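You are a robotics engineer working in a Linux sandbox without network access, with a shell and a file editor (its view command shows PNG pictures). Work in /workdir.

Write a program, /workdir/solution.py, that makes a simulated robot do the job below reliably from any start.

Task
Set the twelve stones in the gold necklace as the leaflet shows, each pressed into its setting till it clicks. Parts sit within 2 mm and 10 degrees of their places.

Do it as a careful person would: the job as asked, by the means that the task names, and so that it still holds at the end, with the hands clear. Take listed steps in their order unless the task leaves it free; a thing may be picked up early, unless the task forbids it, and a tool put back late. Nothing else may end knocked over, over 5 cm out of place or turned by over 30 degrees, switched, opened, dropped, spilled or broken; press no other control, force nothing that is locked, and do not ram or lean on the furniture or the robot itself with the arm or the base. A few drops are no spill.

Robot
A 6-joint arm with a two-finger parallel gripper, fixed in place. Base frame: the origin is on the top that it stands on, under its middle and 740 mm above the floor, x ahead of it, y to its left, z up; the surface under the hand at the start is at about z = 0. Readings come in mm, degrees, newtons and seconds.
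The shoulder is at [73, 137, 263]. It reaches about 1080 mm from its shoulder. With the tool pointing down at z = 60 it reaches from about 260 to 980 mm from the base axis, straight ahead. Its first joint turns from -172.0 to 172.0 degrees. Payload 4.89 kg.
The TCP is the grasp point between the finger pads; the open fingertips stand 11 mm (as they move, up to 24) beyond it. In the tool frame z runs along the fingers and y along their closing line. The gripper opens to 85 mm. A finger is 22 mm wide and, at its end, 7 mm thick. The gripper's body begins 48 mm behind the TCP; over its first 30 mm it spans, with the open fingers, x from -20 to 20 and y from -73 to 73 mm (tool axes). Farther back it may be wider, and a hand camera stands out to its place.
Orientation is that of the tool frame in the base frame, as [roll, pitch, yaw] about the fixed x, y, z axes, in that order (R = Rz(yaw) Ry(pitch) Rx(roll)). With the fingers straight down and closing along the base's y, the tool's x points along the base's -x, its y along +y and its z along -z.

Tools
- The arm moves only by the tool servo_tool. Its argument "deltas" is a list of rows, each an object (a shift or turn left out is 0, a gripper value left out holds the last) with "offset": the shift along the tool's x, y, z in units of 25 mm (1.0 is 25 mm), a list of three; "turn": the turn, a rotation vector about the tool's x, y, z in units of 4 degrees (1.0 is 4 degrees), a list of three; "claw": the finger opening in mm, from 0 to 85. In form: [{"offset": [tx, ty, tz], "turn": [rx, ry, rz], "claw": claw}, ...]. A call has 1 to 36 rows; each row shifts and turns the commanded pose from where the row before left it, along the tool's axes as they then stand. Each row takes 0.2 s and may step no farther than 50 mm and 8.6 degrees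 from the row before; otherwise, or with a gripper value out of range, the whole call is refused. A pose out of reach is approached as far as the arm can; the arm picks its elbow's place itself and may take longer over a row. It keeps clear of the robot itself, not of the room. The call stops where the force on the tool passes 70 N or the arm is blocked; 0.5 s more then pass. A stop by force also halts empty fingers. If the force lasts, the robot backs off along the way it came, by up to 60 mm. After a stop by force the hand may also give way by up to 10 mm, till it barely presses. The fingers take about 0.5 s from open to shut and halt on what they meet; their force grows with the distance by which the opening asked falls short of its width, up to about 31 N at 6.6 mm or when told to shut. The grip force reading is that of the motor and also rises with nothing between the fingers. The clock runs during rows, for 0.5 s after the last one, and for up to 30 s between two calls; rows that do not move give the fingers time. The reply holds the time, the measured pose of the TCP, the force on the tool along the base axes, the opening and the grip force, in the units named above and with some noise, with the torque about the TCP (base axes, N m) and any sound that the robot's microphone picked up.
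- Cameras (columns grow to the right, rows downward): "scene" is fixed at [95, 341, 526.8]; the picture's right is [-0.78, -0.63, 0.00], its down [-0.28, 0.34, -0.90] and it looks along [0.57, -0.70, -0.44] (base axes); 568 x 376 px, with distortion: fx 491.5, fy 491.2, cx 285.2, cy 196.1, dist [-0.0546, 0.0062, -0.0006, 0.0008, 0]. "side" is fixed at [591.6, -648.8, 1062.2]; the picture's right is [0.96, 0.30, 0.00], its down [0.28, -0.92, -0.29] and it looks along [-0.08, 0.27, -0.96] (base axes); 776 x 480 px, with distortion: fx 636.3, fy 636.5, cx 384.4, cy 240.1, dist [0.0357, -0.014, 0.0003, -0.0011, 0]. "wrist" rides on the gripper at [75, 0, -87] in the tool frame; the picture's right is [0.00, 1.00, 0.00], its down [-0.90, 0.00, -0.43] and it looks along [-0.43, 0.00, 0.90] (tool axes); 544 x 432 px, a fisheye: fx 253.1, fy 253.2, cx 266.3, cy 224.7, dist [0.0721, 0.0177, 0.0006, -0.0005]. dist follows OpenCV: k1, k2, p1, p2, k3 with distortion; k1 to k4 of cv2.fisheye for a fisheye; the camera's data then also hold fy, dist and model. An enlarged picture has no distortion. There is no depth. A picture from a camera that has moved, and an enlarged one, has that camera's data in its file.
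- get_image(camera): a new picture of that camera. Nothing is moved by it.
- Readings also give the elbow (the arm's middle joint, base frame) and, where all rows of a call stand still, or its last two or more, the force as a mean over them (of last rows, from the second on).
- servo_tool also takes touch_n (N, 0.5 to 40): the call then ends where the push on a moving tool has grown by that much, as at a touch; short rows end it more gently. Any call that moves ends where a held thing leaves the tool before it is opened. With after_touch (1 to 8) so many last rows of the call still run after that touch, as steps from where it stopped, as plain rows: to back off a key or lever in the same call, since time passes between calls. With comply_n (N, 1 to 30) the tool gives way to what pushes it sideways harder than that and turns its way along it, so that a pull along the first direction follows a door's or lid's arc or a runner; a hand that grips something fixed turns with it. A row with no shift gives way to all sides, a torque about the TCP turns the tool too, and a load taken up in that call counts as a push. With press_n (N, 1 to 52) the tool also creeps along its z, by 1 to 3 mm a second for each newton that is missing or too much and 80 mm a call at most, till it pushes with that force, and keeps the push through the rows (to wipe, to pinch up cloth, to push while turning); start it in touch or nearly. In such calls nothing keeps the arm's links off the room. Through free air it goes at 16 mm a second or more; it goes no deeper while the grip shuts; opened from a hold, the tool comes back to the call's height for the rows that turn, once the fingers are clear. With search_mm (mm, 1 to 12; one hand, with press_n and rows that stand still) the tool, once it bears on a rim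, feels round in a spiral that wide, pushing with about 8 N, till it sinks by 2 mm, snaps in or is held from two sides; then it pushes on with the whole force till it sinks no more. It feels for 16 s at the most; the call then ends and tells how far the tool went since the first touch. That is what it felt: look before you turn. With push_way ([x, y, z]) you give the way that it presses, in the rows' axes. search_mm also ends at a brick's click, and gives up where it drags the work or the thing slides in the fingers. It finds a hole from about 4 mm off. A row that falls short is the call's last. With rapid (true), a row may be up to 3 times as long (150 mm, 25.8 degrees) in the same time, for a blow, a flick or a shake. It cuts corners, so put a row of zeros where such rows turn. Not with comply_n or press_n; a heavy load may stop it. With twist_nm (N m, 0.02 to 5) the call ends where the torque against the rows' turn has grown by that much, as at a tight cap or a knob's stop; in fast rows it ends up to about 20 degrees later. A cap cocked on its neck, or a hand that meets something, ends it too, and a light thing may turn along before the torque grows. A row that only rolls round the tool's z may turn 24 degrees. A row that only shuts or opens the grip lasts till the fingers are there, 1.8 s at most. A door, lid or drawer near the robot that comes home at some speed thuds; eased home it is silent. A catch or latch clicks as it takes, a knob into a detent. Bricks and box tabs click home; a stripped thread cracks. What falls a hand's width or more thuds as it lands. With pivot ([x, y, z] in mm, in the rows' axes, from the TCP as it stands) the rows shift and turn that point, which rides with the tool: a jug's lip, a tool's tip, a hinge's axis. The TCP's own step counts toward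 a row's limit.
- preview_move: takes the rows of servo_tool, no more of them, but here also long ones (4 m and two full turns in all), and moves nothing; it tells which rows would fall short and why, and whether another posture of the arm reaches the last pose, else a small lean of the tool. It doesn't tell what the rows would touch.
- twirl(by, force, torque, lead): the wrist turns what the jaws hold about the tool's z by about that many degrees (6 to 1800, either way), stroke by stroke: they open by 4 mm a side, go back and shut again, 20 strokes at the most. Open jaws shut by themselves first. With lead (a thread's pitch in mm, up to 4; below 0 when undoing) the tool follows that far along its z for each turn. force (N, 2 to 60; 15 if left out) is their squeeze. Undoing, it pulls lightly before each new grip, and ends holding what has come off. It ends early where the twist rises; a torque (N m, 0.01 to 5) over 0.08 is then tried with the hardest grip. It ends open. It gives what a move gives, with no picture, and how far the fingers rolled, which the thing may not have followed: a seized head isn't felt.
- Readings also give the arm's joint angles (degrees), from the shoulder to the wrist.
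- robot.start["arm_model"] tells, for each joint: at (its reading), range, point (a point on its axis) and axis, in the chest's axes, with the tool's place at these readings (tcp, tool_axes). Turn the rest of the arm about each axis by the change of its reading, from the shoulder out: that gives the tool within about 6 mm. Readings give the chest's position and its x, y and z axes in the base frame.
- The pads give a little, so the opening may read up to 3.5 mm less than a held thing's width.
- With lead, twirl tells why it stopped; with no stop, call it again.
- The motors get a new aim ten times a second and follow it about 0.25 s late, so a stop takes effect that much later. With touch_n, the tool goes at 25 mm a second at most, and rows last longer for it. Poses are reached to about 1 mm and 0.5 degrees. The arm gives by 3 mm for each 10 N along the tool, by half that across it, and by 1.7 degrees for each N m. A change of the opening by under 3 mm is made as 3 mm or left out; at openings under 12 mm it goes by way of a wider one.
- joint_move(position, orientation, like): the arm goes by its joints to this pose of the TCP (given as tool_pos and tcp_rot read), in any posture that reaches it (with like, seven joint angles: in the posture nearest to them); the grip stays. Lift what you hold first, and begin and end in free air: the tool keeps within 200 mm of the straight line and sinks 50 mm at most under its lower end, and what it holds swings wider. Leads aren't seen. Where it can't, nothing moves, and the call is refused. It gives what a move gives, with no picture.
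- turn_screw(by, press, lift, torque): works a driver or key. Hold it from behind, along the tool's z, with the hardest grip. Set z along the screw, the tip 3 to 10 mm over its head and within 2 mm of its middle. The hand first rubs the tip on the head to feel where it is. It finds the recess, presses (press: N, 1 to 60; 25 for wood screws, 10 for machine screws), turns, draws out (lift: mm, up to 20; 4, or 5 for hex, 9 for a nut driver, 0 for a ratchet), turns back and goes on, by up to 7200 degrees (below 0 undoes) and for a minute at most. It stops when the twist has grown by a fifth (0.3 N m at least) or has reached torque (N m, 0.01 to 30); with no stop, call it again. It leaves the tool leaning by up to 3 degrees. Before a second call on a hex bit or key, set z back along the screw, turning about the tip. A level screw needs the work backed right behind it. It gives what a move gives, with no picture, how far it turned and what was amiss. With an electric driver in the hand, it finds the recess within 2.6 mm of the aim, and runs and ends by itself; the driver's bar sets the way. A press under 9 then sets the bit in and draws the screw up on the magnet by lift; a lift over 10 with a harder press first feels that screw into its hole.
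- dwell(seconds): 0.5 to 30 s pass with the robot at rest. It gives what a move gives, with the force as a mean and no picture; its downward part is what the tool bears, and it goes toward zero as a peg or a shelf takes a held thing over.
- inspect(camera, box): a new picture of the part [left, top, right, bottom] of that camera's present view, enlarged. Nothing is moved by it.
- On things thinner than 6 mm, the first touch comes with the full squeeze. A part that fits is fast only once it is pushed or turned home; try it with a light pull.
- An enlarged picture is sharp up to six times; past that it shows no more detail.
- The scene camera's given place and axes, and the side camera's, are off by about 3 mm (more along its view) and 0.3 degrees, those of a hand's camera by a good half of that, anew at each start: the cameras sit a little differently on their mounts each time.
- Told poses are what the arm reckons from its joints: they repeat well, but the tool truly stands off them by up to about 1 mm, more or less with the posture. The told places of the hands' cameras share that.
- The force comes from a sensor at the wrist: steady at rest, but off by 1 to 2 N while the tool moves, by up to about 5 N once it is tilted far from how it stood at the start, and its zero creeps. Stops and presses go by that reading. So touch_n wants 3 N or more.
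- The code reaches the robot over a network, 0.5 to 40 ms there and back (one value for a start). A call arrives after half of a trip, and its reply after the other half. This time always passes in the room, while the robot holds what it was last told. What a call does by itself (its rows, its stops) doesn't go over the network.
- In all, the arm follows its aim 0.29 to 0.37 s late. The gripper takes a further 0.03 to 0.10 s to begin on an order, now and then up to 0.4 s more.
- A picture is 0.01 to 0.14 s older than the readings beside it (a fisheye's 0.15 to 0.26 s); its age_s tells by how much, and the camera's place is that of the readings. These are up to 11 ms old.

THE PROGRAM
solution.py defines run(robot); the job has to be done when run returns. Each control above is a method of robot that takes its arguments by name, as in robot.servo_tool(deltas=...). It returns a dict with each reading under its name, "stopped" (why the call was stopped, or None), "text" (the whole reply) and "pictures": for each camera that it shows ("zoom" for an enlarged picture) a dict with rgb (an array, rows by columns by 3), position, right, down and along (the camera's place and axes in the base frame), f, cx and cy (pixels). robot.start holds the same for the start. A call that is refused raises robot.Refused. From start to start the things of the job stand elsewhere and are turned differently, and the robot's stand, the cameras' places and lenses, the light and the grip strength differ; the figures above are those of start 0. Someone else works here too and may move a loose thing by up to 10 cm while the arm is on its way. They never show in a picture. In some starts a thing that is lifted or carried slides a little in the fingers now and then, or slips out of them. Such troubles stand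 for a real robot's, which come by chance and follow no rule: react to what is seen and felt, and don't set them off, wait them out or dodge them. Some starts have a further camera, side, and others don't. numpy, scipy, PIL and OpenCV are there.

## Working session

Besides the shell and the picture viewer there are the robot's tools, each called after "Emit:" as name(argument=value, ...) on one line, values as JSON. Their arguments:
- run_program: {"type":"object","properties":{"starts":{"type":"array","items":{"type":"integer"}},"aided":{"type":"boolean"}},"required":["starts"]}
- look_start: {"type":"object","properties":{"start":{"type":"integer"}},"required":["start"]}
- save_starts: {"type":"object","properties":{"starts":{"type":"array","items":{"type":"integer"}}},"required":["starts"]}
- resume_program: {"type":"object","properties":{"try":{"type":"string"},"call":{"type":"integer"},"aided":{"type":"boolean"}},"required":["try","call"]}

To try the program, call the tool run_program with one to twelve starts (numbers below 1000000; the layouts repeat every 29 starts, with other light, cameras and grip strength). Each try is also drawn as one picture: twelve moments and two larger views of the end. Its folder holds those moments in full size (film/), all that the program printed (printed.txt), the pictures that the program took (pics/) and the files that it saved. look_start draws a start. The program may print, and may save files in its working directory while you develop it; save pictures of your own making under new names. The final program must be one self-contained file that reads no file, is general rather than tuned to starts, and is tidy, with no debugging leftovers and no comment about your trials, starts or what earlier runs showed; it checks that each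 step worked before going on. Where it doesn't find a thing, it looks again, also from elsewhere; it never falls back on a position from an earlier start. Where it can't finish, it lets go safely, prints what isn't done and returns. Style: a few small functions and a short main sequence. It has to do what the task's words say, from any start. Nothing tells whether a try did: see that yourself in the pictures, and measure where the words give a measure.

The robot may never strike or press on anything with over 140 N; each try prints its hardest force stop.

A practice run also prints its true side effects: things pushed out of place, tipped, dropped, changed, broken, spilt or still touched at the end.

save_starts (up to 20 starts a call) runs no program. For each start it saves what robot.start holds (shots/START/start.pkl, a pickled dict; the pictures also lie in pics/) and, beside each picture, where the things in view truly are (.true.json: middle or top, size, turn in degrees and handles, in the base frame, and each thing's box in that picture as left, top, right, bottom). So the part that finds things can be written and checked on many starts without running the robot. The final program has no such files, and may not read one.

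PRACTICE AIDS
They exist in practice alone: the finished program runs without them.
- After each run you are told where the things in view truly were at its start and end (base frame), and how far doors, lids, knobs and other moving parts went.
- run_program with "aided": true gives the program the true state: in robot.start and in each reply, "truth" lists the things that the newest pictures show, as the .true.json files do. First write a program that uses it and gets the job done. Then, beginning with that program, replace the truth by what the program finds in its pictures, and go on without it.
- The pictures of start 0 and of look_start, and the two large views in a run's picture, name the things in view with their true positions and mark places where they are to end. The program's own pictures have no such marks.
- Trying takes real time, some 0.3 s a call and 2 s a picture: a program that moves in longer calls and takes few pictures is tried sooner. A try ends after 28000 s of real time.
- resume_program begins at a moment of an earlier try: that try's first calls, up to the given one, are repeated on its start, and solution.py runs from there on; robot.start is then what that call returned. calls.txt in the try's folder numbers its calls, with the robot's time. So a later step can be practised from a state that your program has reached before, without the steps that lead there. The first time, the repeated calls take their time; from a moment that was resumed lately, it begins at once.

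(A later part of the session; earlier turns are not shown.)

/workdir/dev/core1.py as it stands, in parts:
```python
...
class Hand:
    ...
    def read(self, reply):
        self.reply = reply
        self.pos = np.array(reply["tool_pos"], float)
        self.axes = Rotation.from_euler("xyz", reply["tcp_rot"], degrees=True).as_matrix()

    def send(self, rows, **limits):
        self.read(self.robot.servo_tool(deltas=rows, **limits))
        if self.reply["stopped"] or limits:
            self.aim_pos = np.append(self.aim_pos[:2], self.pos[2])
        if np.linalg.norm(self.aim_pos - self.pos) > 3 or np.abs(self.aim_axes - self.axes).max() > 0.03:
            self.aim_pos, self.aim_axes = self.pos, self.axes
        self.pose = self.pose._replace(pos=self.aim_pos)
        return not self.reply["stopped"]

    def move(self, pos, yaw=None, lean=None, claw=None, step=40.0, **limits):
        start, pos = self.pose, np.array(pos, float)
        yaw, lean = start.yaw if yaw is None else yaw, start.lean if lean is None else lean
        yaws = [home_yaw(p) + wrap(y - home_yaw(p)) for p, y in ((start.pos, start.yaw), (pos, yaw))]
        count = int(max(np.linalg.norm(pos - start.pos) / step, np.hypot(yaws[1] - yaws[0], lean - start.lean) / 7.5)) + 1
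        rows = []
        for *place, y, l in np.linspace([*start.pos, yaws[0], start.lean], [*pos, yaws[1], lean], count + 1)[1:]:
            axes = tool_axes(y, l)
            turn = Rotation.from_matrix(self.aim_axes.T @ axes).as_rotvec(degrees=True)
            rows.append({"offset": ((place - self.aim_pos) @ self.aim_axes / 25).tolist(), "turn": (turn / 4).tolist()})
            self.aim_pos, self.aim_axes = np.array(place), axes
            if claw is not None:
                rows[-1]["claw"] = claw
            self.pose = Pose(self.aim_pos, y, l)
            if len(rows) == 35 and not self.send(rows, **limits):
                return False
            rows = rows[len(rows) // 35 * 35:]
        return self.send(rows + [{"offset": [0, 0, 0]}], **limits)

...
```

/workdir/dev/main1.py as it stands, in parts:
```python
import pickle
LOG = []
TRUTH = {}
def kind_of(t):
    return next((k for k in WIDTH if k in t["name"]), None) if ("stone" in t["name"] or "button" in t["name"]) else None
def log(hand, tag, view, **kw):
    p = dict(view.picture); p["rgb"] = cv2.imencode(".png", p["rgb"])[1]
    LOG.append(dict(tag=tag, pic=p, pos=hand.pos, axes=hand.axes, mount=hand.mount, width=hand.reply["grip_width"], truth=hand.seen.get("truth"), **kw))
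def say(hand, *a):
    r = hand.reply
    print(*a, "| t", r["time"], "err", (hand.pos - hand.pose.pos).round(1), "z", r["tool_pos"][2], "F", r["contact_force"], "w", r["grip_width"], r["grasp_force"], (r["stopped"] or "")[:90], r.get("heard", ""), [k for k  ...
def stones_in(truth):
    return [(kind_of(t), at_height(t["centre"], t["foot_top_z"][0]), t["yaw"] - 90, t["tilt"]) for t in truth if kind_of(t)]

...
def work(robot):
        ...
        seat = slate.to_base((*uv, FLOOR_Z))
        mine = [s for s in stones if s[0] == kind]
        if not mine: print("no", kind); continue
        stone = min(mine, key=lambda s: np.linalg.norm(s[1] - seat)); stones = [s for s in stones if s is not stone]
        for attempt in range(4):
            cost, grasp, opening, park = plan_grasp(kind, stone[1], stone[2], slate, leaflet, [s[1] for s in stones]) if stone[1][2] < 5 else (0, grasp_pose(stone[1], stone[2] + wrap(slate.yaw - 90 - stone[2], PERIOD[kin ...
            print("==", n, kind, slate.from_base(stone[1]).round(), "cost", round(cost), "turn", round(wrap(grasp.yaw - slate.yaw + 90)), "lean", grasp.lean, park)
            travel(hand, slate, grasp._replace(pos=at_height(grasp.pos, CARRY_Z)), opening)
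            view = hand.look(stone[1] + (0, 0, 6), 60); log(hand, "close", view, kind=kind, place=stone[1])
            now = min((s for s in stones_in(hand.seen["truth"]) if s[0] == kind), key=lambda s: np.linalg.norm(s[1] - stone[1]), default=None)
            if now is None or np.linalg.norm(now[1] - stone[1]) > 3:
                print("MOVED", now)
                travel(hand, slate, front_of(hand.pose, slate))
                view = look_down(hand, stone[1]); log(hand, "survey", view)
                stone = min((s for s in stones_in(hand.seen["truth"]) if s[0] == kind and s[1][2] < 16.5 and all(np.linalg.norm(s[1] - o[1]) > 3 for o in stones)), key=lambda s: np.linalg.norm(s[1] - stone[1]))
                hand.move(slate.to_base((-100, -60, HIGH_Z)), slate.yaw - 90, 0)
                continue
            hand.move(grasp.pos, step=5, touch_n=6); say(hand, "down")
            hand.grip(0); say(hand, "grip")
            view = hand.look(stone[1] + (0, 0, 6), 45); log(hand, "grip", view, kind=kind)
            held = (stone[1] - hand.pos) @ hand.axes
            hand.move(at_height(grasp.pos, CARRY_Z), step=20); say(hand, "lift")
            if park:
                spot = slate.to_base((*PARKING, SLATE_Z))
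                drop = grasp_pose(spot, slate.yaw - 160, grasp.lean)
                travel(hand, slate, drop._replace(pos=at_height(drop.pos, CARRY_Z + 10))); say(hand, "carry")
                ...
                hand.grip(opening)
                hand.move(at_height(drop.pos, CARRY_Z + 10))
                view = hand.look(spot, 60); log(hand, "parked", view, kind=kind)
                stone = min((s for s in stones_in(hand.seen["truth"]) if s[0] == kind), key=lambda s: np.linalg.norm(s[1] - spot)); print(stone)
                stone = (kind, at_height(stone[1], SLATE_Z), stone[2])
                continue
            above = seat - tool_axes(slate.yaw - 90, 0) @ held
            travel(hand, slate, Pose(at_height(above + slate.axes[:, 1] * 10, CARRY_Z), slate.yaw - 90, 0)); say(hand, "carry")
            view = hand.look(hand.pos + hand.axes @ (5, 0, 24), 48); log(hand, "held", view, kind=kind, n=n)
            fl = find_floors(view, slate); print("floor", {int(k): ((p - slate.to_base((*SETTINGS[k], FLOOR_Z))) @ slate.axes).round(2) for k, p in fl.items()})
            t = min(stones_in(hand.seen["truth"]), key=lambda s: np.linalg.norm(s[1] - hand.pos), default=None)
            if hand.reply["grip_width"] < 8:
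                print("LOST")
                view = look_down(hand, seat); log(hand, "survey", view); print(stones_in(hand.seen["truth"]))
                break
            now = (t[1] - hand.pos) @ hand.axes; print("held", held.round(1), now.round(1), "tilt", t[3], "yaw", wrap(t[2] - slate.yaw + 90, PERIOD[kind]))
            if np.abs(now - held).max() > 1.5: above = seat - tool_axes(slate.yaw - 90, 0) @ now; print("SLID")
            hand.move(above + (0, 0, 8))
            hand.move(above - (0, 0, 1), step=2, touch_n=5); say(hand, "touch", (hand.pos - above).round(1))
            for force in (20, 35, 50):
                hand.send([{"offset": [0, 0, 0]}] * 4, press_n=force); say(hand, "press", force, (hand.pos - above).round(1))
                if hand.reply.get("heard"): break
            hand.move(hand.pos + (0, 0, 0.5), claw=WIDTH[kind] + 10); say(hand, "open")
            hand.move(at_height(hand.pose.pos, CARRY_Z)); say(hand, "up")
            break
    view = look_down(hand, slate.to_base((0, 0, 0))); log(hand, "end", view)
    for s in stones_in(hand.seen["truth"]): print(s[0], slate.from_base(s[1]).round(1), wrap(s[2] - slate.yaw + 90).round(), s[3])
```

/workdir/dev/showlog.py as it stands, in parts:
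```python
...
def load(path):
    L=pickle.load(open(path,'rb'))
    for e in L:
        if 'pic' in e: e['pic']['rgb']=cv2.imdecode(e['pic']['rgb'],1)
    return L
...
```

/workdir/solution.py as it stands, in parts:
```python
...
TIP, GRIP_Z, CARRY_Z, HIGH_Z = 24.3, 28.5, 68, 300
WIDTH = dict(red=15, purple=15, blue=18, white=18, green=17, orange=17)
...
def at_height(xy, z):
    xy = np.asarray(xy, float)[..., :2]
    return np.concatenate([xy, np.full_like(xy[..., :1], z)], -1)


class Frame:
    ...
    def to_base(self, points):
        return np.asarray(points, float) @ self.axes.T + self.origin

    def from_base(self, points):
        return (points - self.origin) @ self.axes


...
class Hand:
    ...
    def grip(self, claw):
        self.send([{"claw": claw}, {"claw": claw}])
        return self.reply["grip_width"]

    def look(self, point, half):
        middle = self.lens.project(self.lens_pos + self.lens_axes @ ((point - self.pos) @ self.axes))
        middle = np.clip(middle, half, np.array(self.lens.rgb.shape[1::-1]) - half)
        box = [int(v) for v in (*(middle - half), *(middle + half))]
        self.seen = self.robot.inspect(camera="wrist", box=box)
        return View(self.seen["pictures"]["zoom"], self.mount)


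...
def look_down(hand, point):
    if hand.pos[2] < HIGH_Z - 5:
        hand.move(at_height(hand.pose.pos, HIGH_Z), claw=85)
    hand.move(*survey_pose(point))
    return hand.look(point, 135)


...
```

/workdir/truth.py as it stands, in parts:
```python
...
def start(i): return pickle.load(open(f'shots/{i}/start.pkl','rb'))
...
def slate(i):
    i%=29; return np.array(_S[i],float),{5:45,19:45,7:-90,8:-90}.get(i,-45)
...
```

View /workdir/tmp/m.png

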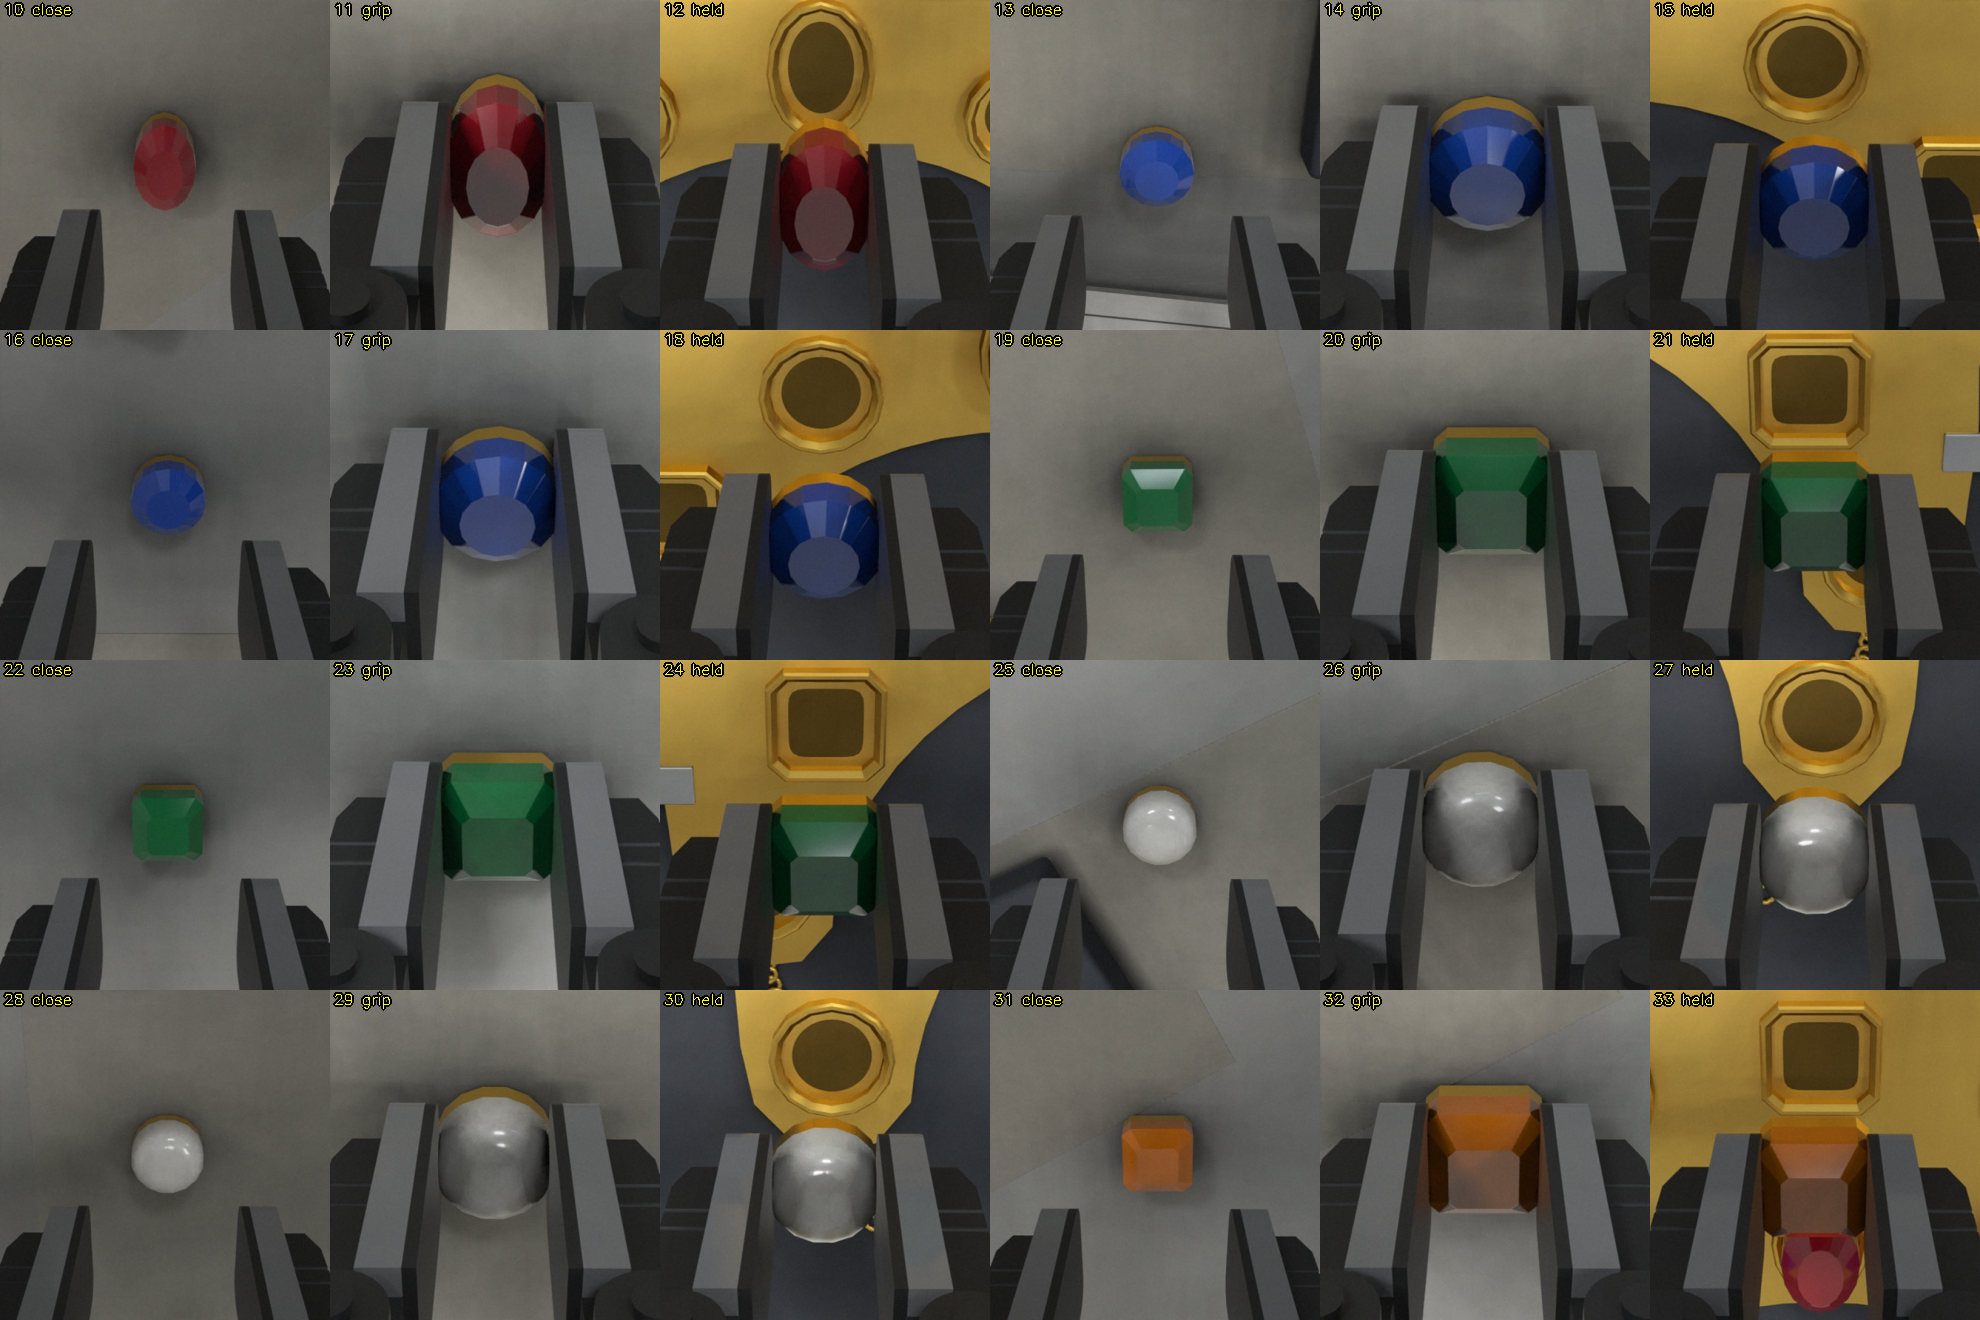

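```bash
cd /workdir; sed -n 79,175p runs/008_start3/printed.txt | cut -c1-260 | head -24; python3 - <<'EOF'
import pickle
L=pickle.load(open('runs/008_start3/log.pkl','rb'))
e=[e for e in L if e['tag']=='held'][0]
print(e['truth'])
print({k:v for k,v in e['pic'].items() if k!='rgb'})
EOF
```

```text
== 6 white [235.  15.   0.] cost 0 turn 1 lean 0 False
down | t 147.2 err [-0.2 -0.3  0. ] z 30.7 F [-0.4, -0.1, 0.5] w 28.4 0.0   []
grip | t 148.4 err [-0.2 -0.3  0.2] z 30.9 F [-0.2, 0.0, 0.7] w 17.6 42.0   []
lift | t 149.7 err [-0.4  0.   0.2] z 68.2 F [-0.5, 0.0, -0.6] w 17.6 41.3   []
carry | t 151.3 err [-0.3 -0.  -0.5] z 67.5 F [0.4, -0.7, -0.3] w 17.6 41.8   []
floor {6: array([ 0.17,  0.11, -0.  ])}
held [-0.2  0.2 30.9] [-0.6 -0.6 30.5] tilt 0 yaw 0.16333193404329904
touch [ 0.4 -0.7  3.3] | t 154.0 err [ 0.4 -0.7  0. ] z 51.4 F [-0.3, 0.1, 0.8] w 17.6 41.9 stopped in row 5: the force on the tool changed by as much as was asked; the commanded pos  []
press 20 [ 0.4 -0.6  3.3] | t 155.4 err [ 0.4 -0.6  0. ] z 51.4 F [-6.1, 3.4, 18.3] w 17.6 41.9   []
press 35 [ 0.3 -0.5  3. ] | t 156.9 err [ 0.3 -0.5  0. ] z 51.1 F [-11.2, 6.8, 33.6] w 17.6 42.3   []
press 50 [-0.3  0.3 -3.8] | t 158.0 err [-0.3  0.3  0. ] z 44.3 F [-2.0, 1.3, 1.9] w 17.6 41.6 stopped in row 4: the force on the tool passed its limit at 73 N (the readings are from af  []
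open | t 159.2 err [ 0.   0.  -0.5] z 44.3 F [-0.3, 0.2, 0.2] w 28.4 0.0   []
up | t 160.3 err [-0.1  0.3  0. ] z 68.0 F [-0.1, -0.2, -0.4] w 28.4 0.0   []
== 7 orange [-242.  125.    0.] cost 3 turn -30 lean 0 False
down | t 166.6 err [ 0.9 -0.3  0. ] z 29.0 F [-0.3, -0.1, 0.4] w 28.4 0.0   []
grip | t 167.8 err [ 0.9 -0.3  0.1] z 29.1 F [-0.5, 0.0, 0.6] w 16.8 42.0   []
lift | t 169.1 err [ 0.6 -0.1  0.5] z 68.5 F [-0.4, -0.6, -0.4] w 16.8 42.1   []
carry | t 172.5 err [-0.2 -0.7 -0.8] z 67.2 F [-0.4, 0.1, 0.2] w 16.8 41.7   []
floor {7: array([ 0.22,  0.59, -0.  ])}
held [ 0.9  0.4 29.1] [ 0.8 -0.6 29.2] tilt 0 yaw 0.16333193404329904
touch [0.  0.2 1.8] | t 175.3 err [0.  0.2 0. ] z 48.1 F [-0.7, 0.5, 0.6] w 16.8 41.8 stopped in row 5: the force on the tool changed by as much as was asked; the commanded pos  []
press 20 [0.  0.1 1.5] | t 176.7 err [0.  0.1 0. ] z 47.8 F [-4.8, 6.7, 17.8] w 16.8 41.9   []
press 35 [-0.2  0.4 -1.9] | t 178.1 err [-0.2  0.4  0. ] z 44.4 F [-8.6, 10.1, 32.3] w 16.8 41.9  snap []
open | t 179.3 err [0. 0. 0.] z 41.1 F [-4.3, 2.3, 23.0] w 27.6 3.4   []
[{'name': 'white pearl button', 'centre': [461.0, -225.0, 6.0], 'size': [18.0, 18.0, 13.0], 'yaw': 123.0, 'tilt': 0, 'foot_top_z': [0.0, 13.0]}, {'name': 'square green stone', 'centre': [450.0, -115.0, 6.0], 'size': [17.0, 17.0, 13.0], 'yaw': -65.0, 'tilt': 0, 'foot_top_z': [0.0, 13.0]}, {'name': 'round blue stone', 'centre': [820.0, -283.0, 6.0], 'size': [18.0, 18.0, 13.0], 'yaw': 47.0, 'tilt': 0, 'foot_top_z': [0.0, 13.0]}, {'name': 'oval red stone', 'centre': [618.0, -272.0, 47.0], 'size': [15.0, 23.0, 13.0], 'yaw': -45.0, 'tilt': 0, 'foot_top_z': [40.0, 53.0]}, {'name': 'round blue stone', 'centre': [633.0, -480.0, 6.0], 'size': [18.0, 18.0, 13.0], 'yaw': 65.0, 'tilt': 0, 'foot_top_z': [0.0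, 13.0]}, {'name': 'square green stone', 'centre': [596.0, -519.0, 6.0], 'size': [17.0, 17.0, 13.0], 'yaw': 111.0, 'tilt': 0, 'foot_top_z': [0.0, 13.0]}, {'name': 'white pearl button', 'centre': [781.0, -471.0, 6.0], 'size': [18.0, 18.0, 13.0], 'yaw': -165.0, 'tilt': 0, 'foot_top_z': [0.0, 13.0]}, {'name': 'white pearl button', 'centre': [812.0, -411.0, 6.0], 'size': [18.0, 18.0, 13.0], 'yaw': 101.0, 'tilt': 0, 'foot_top_z': [0.0, 13.0]}, {'name': 'oval purple stone', 'centre': [369.0, -238.0, 6.0], 'size': [15.0, 23.0, 13.0], 'yaw': -153.0, 'tilt': 0, 'foot_top_z': [0.0, 13.0]}, {'name': 'square orange stone', 'centre': [553.0, 5.0, 6.0], 'size': [17.0, 17.0, 13.0], 'yaw': -75.0, 'tilt': 0, 'foot_top_z': [0.0, 13.0]}, {'name': 'oval purple stone', 'centre': [511.0, -134.0, 6.0], 'size': [15.0, 23.0, 13.0], 'yaw': 41.0, 'tilt': 0, 'foot_top_z': [0.0, 13.0]}, {'name': 'white pearl button', 'centre': [947.0, -418.0, 6.0], 'size': [18.0, 18.0, 13.0], 'yaw': 55.0, 'tilt': 0, 'foot_top_z': [0.0, 13.0]}, {'name': 'setting slate', 'centre': [636.0, -255.0, 10.0], 'size': [230.0, 215.0, 20.0], 'yaw': -45.0, 'tilt': 0, 'foot_top_z': [0.0, 21.0]}, {'name': 'necklace leaflet', 'centre': [838.0, -93.0, 133.0], 'size': [420.0, 193.0, 265.0], 'yaw': -50.0, 'tilt': 0, 'foot_top_z': [0.0, 265.0]}, {'name': 'white pearl bead', 'centre': [328.0, 9.0, 8.0], 'size': [18.0, 18.0, 15.0], 'yaw': 123.0, 'tilt': 0, 'foot_top_z': [0.0, 15.0]}, {'name': 'teal crystal drop', 'centre': [291.0, -31.0, 19.0], 'size': [20.0, 20.0, 37.0], 'yaw': 135.0, 'tilt': 0, 'foot_top_z': [0.0, 37.0]}]
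{'position': array([ 564.9, -323.5,  155.6]), 'right': array([-7.047e-01,  7.095e-01, -7.000e-04]), 'down': array([0.641 , 0.637 , 0.4282]), 'along': array([ 0.3043,  0.3013, -0.9037]), 'f': 1387.0, 'cx': 273.8, 'cy': 110.0, 'age_s': 0.207}
```

```bash
cd /workdir; python3 - <<'EOF'
s=open('dev/core1.py').read()
old=s[s.index("    def send(self, rows"):s.index("    def move(self, pos")]
new='''    def send(self, rows, **limits):
        self.read(self.robot.servo_tool(deltas=rows, **limits))
        if self.reply["stopped"] or "press_n" in limits:
            self.aim_pos, self.aim_axes = self.pos, self.axes
            self.pose = self.pose._replace(pos=self.pos)
        return not self.reply["stopped"]

    def settle(self):
        angles = Rotation.from_matrix(self.aim_axes).as_euler("xyz", degrees=True)
        self.read(self.robot.joint_move(position=self.aim_pos.tolist(), orientation=angles.tolist(), like=self.reply["joint_angles"]))

'''
s=s.replace(old,new)
open('dev/core2.py','w').write(s)
EOF
grep -n "joint" dev/e*.py dev/lib0.py | head; python3 -c "
import pickle;s=pickle.load(open('/workdir/shots/3/start.pkl','rb'));print(list(s))"
```

```text
dev/lib0.py:40:        self.take(self.robot.joint_move(position=list(map(float,pos)), orientation=rot.as_euler("xyz", degrees=True).tolist(), like=self.r.get("joint angles")))
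dev/lib0.py:46:              {k: v for k, v in r.items() if k not in ("time","tool_pos","tcp_rot","contact_force","moment","grip_width","grasp_force","stopped","pictures","text","truth","elbow","chest position","chest axes","joint angles") and not k.startswith(("joints allow","stopped in"))})
['stopped', 'text', 'time', 'tool_pos', 'tcp_rot', 'contact_force', 'moment', 'grip_width', 'grasp_force', 'joint angles', 'elbow', 'chest position', 'chest axes', 'pictures', 'arm_model']
```

```bash
cd /workdir; sed -i 's/self.reply\["joint_angles"\]/self.reply["joint angles"]/' dev/core2.py
python3 - <<'EOF'
s=open('/workdir/dev/main1.py').read()
s=s.replace('(r["stopped"] or "")[:90]','(r["stopped"] or "")[:230]')
a=s.index("            hand.move(above + (0, 0, 8))"); b=s.index("    view = look_down(hand, slate.to_base((0, 0, 0))); log(hand, \"end\"")
s=s[:a]+'''            method, off = TESTS[n]
            above = above + slate.axes @ (*off, 0) + (fl[n] - seat if n in fl else 0)
            print("METHOD", method, off)
            hand.move(above + (0, 0, 7)); say(hand, "near")
            fix = at_height(hand.pose.pos - hand.pos, 0)
            if method == "search":
                hand.move(above + fix - (0, 0, 1), step=1.5, touch_n=5); say(hand, "touch", (hand.pos - above).round(1))
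                hand.send([{"offset": [0, 0, 0]}] * 4, press_n=20, search_mm=4); say(hand, "search", (hand.pos - above).round(1)); print(hand.reply["text"][:400])
                snapped = hand.reply.get("heard")
                hand.send([{"offset": [0, 0, 0]}] * 3, press_n=1); say(hand, "ease", (hand.pos - above).round(1))
            else:
                hand.move(above + fix - (0, 0, 5), step=1.5, touch_n=8); say(hand, "touch", (hand.pos - above).round(1))
                snapped = hand.reply.get("heard")
            hand.grip(WIDTH[kind] + 8); say(hand, "open")
            top = seat + (0, 0, 13 + 24.1)
            hand.move(top + (0, 0, 8)); say(hand, "up")
            if not snapped:
                hand.grip(0); say(hand, "shut")
                for force in (12, 20, 30, 40):
                    hand.move(top - (0, 0, 20), step=2, touch_n=force); say(hand, "top", force, (hand.pos - top).round(1))
                    if hand.reply.get("heard"): break
            hand.move(at_height(hand.pose.pos, CARRY_Z)); say(hand, "up")
            print("RESULT", [(slate.from_base(s[1]).round(1), s[3]) for s in stones_in(hand.robot.get_image(camera="scene")["truth"]) if np.linalg.norm(s[1] - seat) < 15])
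            break
'''+s[b:]
s=s.replace('''            view = hand.look(stone[1] + (0, 0, 6), 60); log(hand, "close"''','''            say(hand, "hover"); hand.settle(); say(hand, "settled")
            view = hand.look(stone[1] + (0, 0, 6), 60); log(hand, "close"''')
s=s.replace('''            view = hand.look(hand.pos + hand.axes @ (5, 0, 24), 48)''','''            hand.settle(); say(hand, "settled")
            view = hand.look(hand.pos + hand.axes @ (5, 0, 24), 48)''')
s=s.replace("hand.move(grasp.pos, step=5, touch_n=6)","hand.move(grasp.pos, step=5, touch_n=8)")
s=s.replace("LOG = []",'''LOG = []
TESTS = [("search", (0, 0)), ("plain", (0, 0)), ("search", (1.5, 0)), ("search", (0, 2)), ("plain", (0.8, 0)), ("search", (-2, 2)), ("plain", (0, 1.2)),
         ("search", (-2.5, 0)), ("search", (1.5, -1.5)), ("plain", (-1, 0)), ("search", (0, -3)), ("search", (0, 0))]''')
open('/workdir/dev/main2.py','w').write(s)
EOF
cat dev/core2.py dev/main2.py > solution.py
```

```text
(no output)
```

Emit:
run_program(starts=[1], aided=true)

```text
start 1: the program ran to its end; ended at 348 s after 264 calls; force stops 0; side effects: none; picture: runs/009_start1/film.png
truly, at the start (base frame, mm): white pearl button middle [450.0, -207.0, 6.0], turned -168.0 degrees; square green stone middle [358.0, -94.0, 6.0], turned -141.0 degrees; round blue stone middle [775.0, -388.0, 6.0], turned 42.0 degrees; oval red stone middle [501.0, -119.0, 6.0], turned 130.0 degrees; round blue stone middle [738.0, -504.0, 6.0], turned 159.0 degrees; square green stone middle [735.0, -406.0, 6.0], turned 125.0 degrees; white pearl button middle [853.0, -542.0, 6.0], turned 162.0 degrees; white pearl button middle [487.0, -439.0, 6.0], turned -167.0 degrees; oval purple stone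 middle [554.0, -90.0, 6.0], turned -72.0 degrees; square orange stone middle [444.0, -363.0, 6.0], turned 99.0 degrees; oval purple stone middle [487.0, -170.0, 6.0], turned 166.0 degrees; white pearl button middle [660.0, -443.0, 6.0], turned -15.0 degrees
truly, at the end (base frame, mm): white pearl button middle [606.0, -171.0, 24.0], turned -170.0 degrees; square green stone middle [683.0, -300.0, 24.0], turned -136.0 degrees; round blue stone middle [591.0, -245.0, 24.0], turned 39.0 degrees; oval red stone middle [611.0, -278.0, 24.0], turned 136.0 degrees; round blue stone middle [644.0, -298.0, 24.0], turned 161.0 degrees; square green stone middle [589.0, -206.0, 24.0], turned 135.0 degrees; white pearl button middle [655.0, -341.0, 24.0], turned -45.0 degrees; white pearl button middle [549.0, -234.0, 24.0], turned -164.0 degrees; oval purple stone middle [616.0, -330.0, 24.0], turned -45.0 degrees; square orange stone middle [583.0, -306.0, 24.0], turned 135.0 degrees; oval purple stone middle [559.0, -273.0, 24.0], turned 135.0 degrees; white pearl button middle [718.0, -284.0, 24.0], turned -15.0 degrees; setting slate middle [635.0, -254.0, 10.0], turned -45.0 degrees; necklace leaflet middle [861.0, -115.0, 133.0], turned -37.0 degrees
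.7 stopped in row 14: the force on the tool changed by as much as was asked; the commanded pose now lies on the row's line, as far along as the tool got  []
('white', array([ 661., -231.,   16.]), 40.0, 0)
== 11 white [ 0. 35. 16.] cost 0 turn 175 lean 0 False
hover | t 319.4 err [-0.5 -0.6  0.4] z 68.4 F [-0.2, 0.6, 0.2] w 28.5 0.1   []
settled | t 320.2 err [-0.5 -0.6  0.3] z 68.3 F [-0.3, 0.7, 0.1] w 28.5 0.1   []
down | t 322.0 err [-0.3 -0.3  0.3] z 44.3 F [-0.6, 0.6, 0.4] w 28.5 0.1   []
grip | t 323.2 err [-0.3 -0.3  0.4] z 44.4 F [-1.3, 1.0, 2.4] w 18.0 39.8   []
lift | t 324.4 err [-0.4 -0.2 -0.4] z 67.6 F [-0.5, 0.8, -0.6] w 18.0 39.7   []
carry | t 330.2 err [-0.1 -0.2 -0.7] z 67.3 F [-0.4, 1.2, -0.1] w 18.0 39.9   []
settled | t 331.0 err [ 0.  -0.1 -0.5] z 67.5 F [-0.2, 1.4, -0.5] w 18.0 39.9   []
floor {11: array([-2.3 , -0.35, -0.  ])}
held [ 0.4  0.  28.9] [ 0.6 -0.5 28.5] tilt 0 yaw -0.12525759424369198
METHOD search (0, 0)
near | t 332.1 err [-0.3  0.4 -0.2] z 52.9 F [-0.6, 0.7, 0.7] w 18.0 39.8   []
touch [ 0.1 -0.   1.2] | t 334.1 err [-0.1  0.4  2.2] z 47.3 F [-1.1, 1.2, 3.6] w 18.0 39.9   []
search [-0.1  0.6 -0.1] | t 338.7 err [0. 0. 0.] z 46.0 F [-0.8, 1.1, 1.7] w 18.0 40.3 stopped in row 4: it sank and bears again, or is held from two sides; the commanded pose is now the measured one snap []
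time: 338.7
tool_pos: [655.1, -340.2, 46.0]
tcp_rot: [-180.0, -0.2, -135.1]
contact_force: [-0.8, 1.1, 1.7]
mean force: [-2.53, 2.96, 7.8]
moment: [-0.06, -0.18, 0.0]
grip_width: 18.0
grasp_force: 40.3
joint angles: [-41.0, 44.3, 0.0, 91.0, 135.3, 90.2, -85.9]
elbow: [289.2, -188.8, 566.9]
joints allow a turn about the tool's z of: [260.0, -90.0]
the tool went since the first touch: [-0.3, 0.6, -1
ease [ 0.   0.6 -0.1] | t 339.9 err [0. 0. 0.] z 46.0 F [-0.5, 0.9, 0.6] w 18.0 40.0   []
open | t 341.0 err [0. 0. 0.] z 46.0 F [-0.6, 0.5, 0.7] w 26.4 0.0   []
up | t 342.0 err [-0.3  0.3  0.2] z 62.5 F [-0.8, 0.3, -0.7] w 26.4 0.0   []
up | t 343.0 err [-0.1  0.2  0.2] z 68.2 F [-0.7, 0.5, -0.5] w 26.4 0.0   []
RESULT [(array([ 73.7, -47.3,  18. ]), 0)]
white [-81.   38.6  18. ] -125.0 0
green [64.6  1.5 18. ] -91.0 0
blue [-39.4 -24.5  18. ] 84.0 0
red [ -2.  -33.7  18. ] -179.0 0
blue [ 35.5 -24.6  18. ] -154.0 0
green [-68.4   1.8  18. ] 180.0 0
white [ 73.7 -47.3  18. ] -0.0 0
white [-76.9 -46.3  18. ] -119.0 0
purple [ 38.3 -67.1  18. ] -0.0 0
orange [ -2.1 -73.3  18. ] 180.0 0
purple [-42.3 -66.9  18. ] 180.0 0
white [78.1 37.5 18. ] 30.0 0
```

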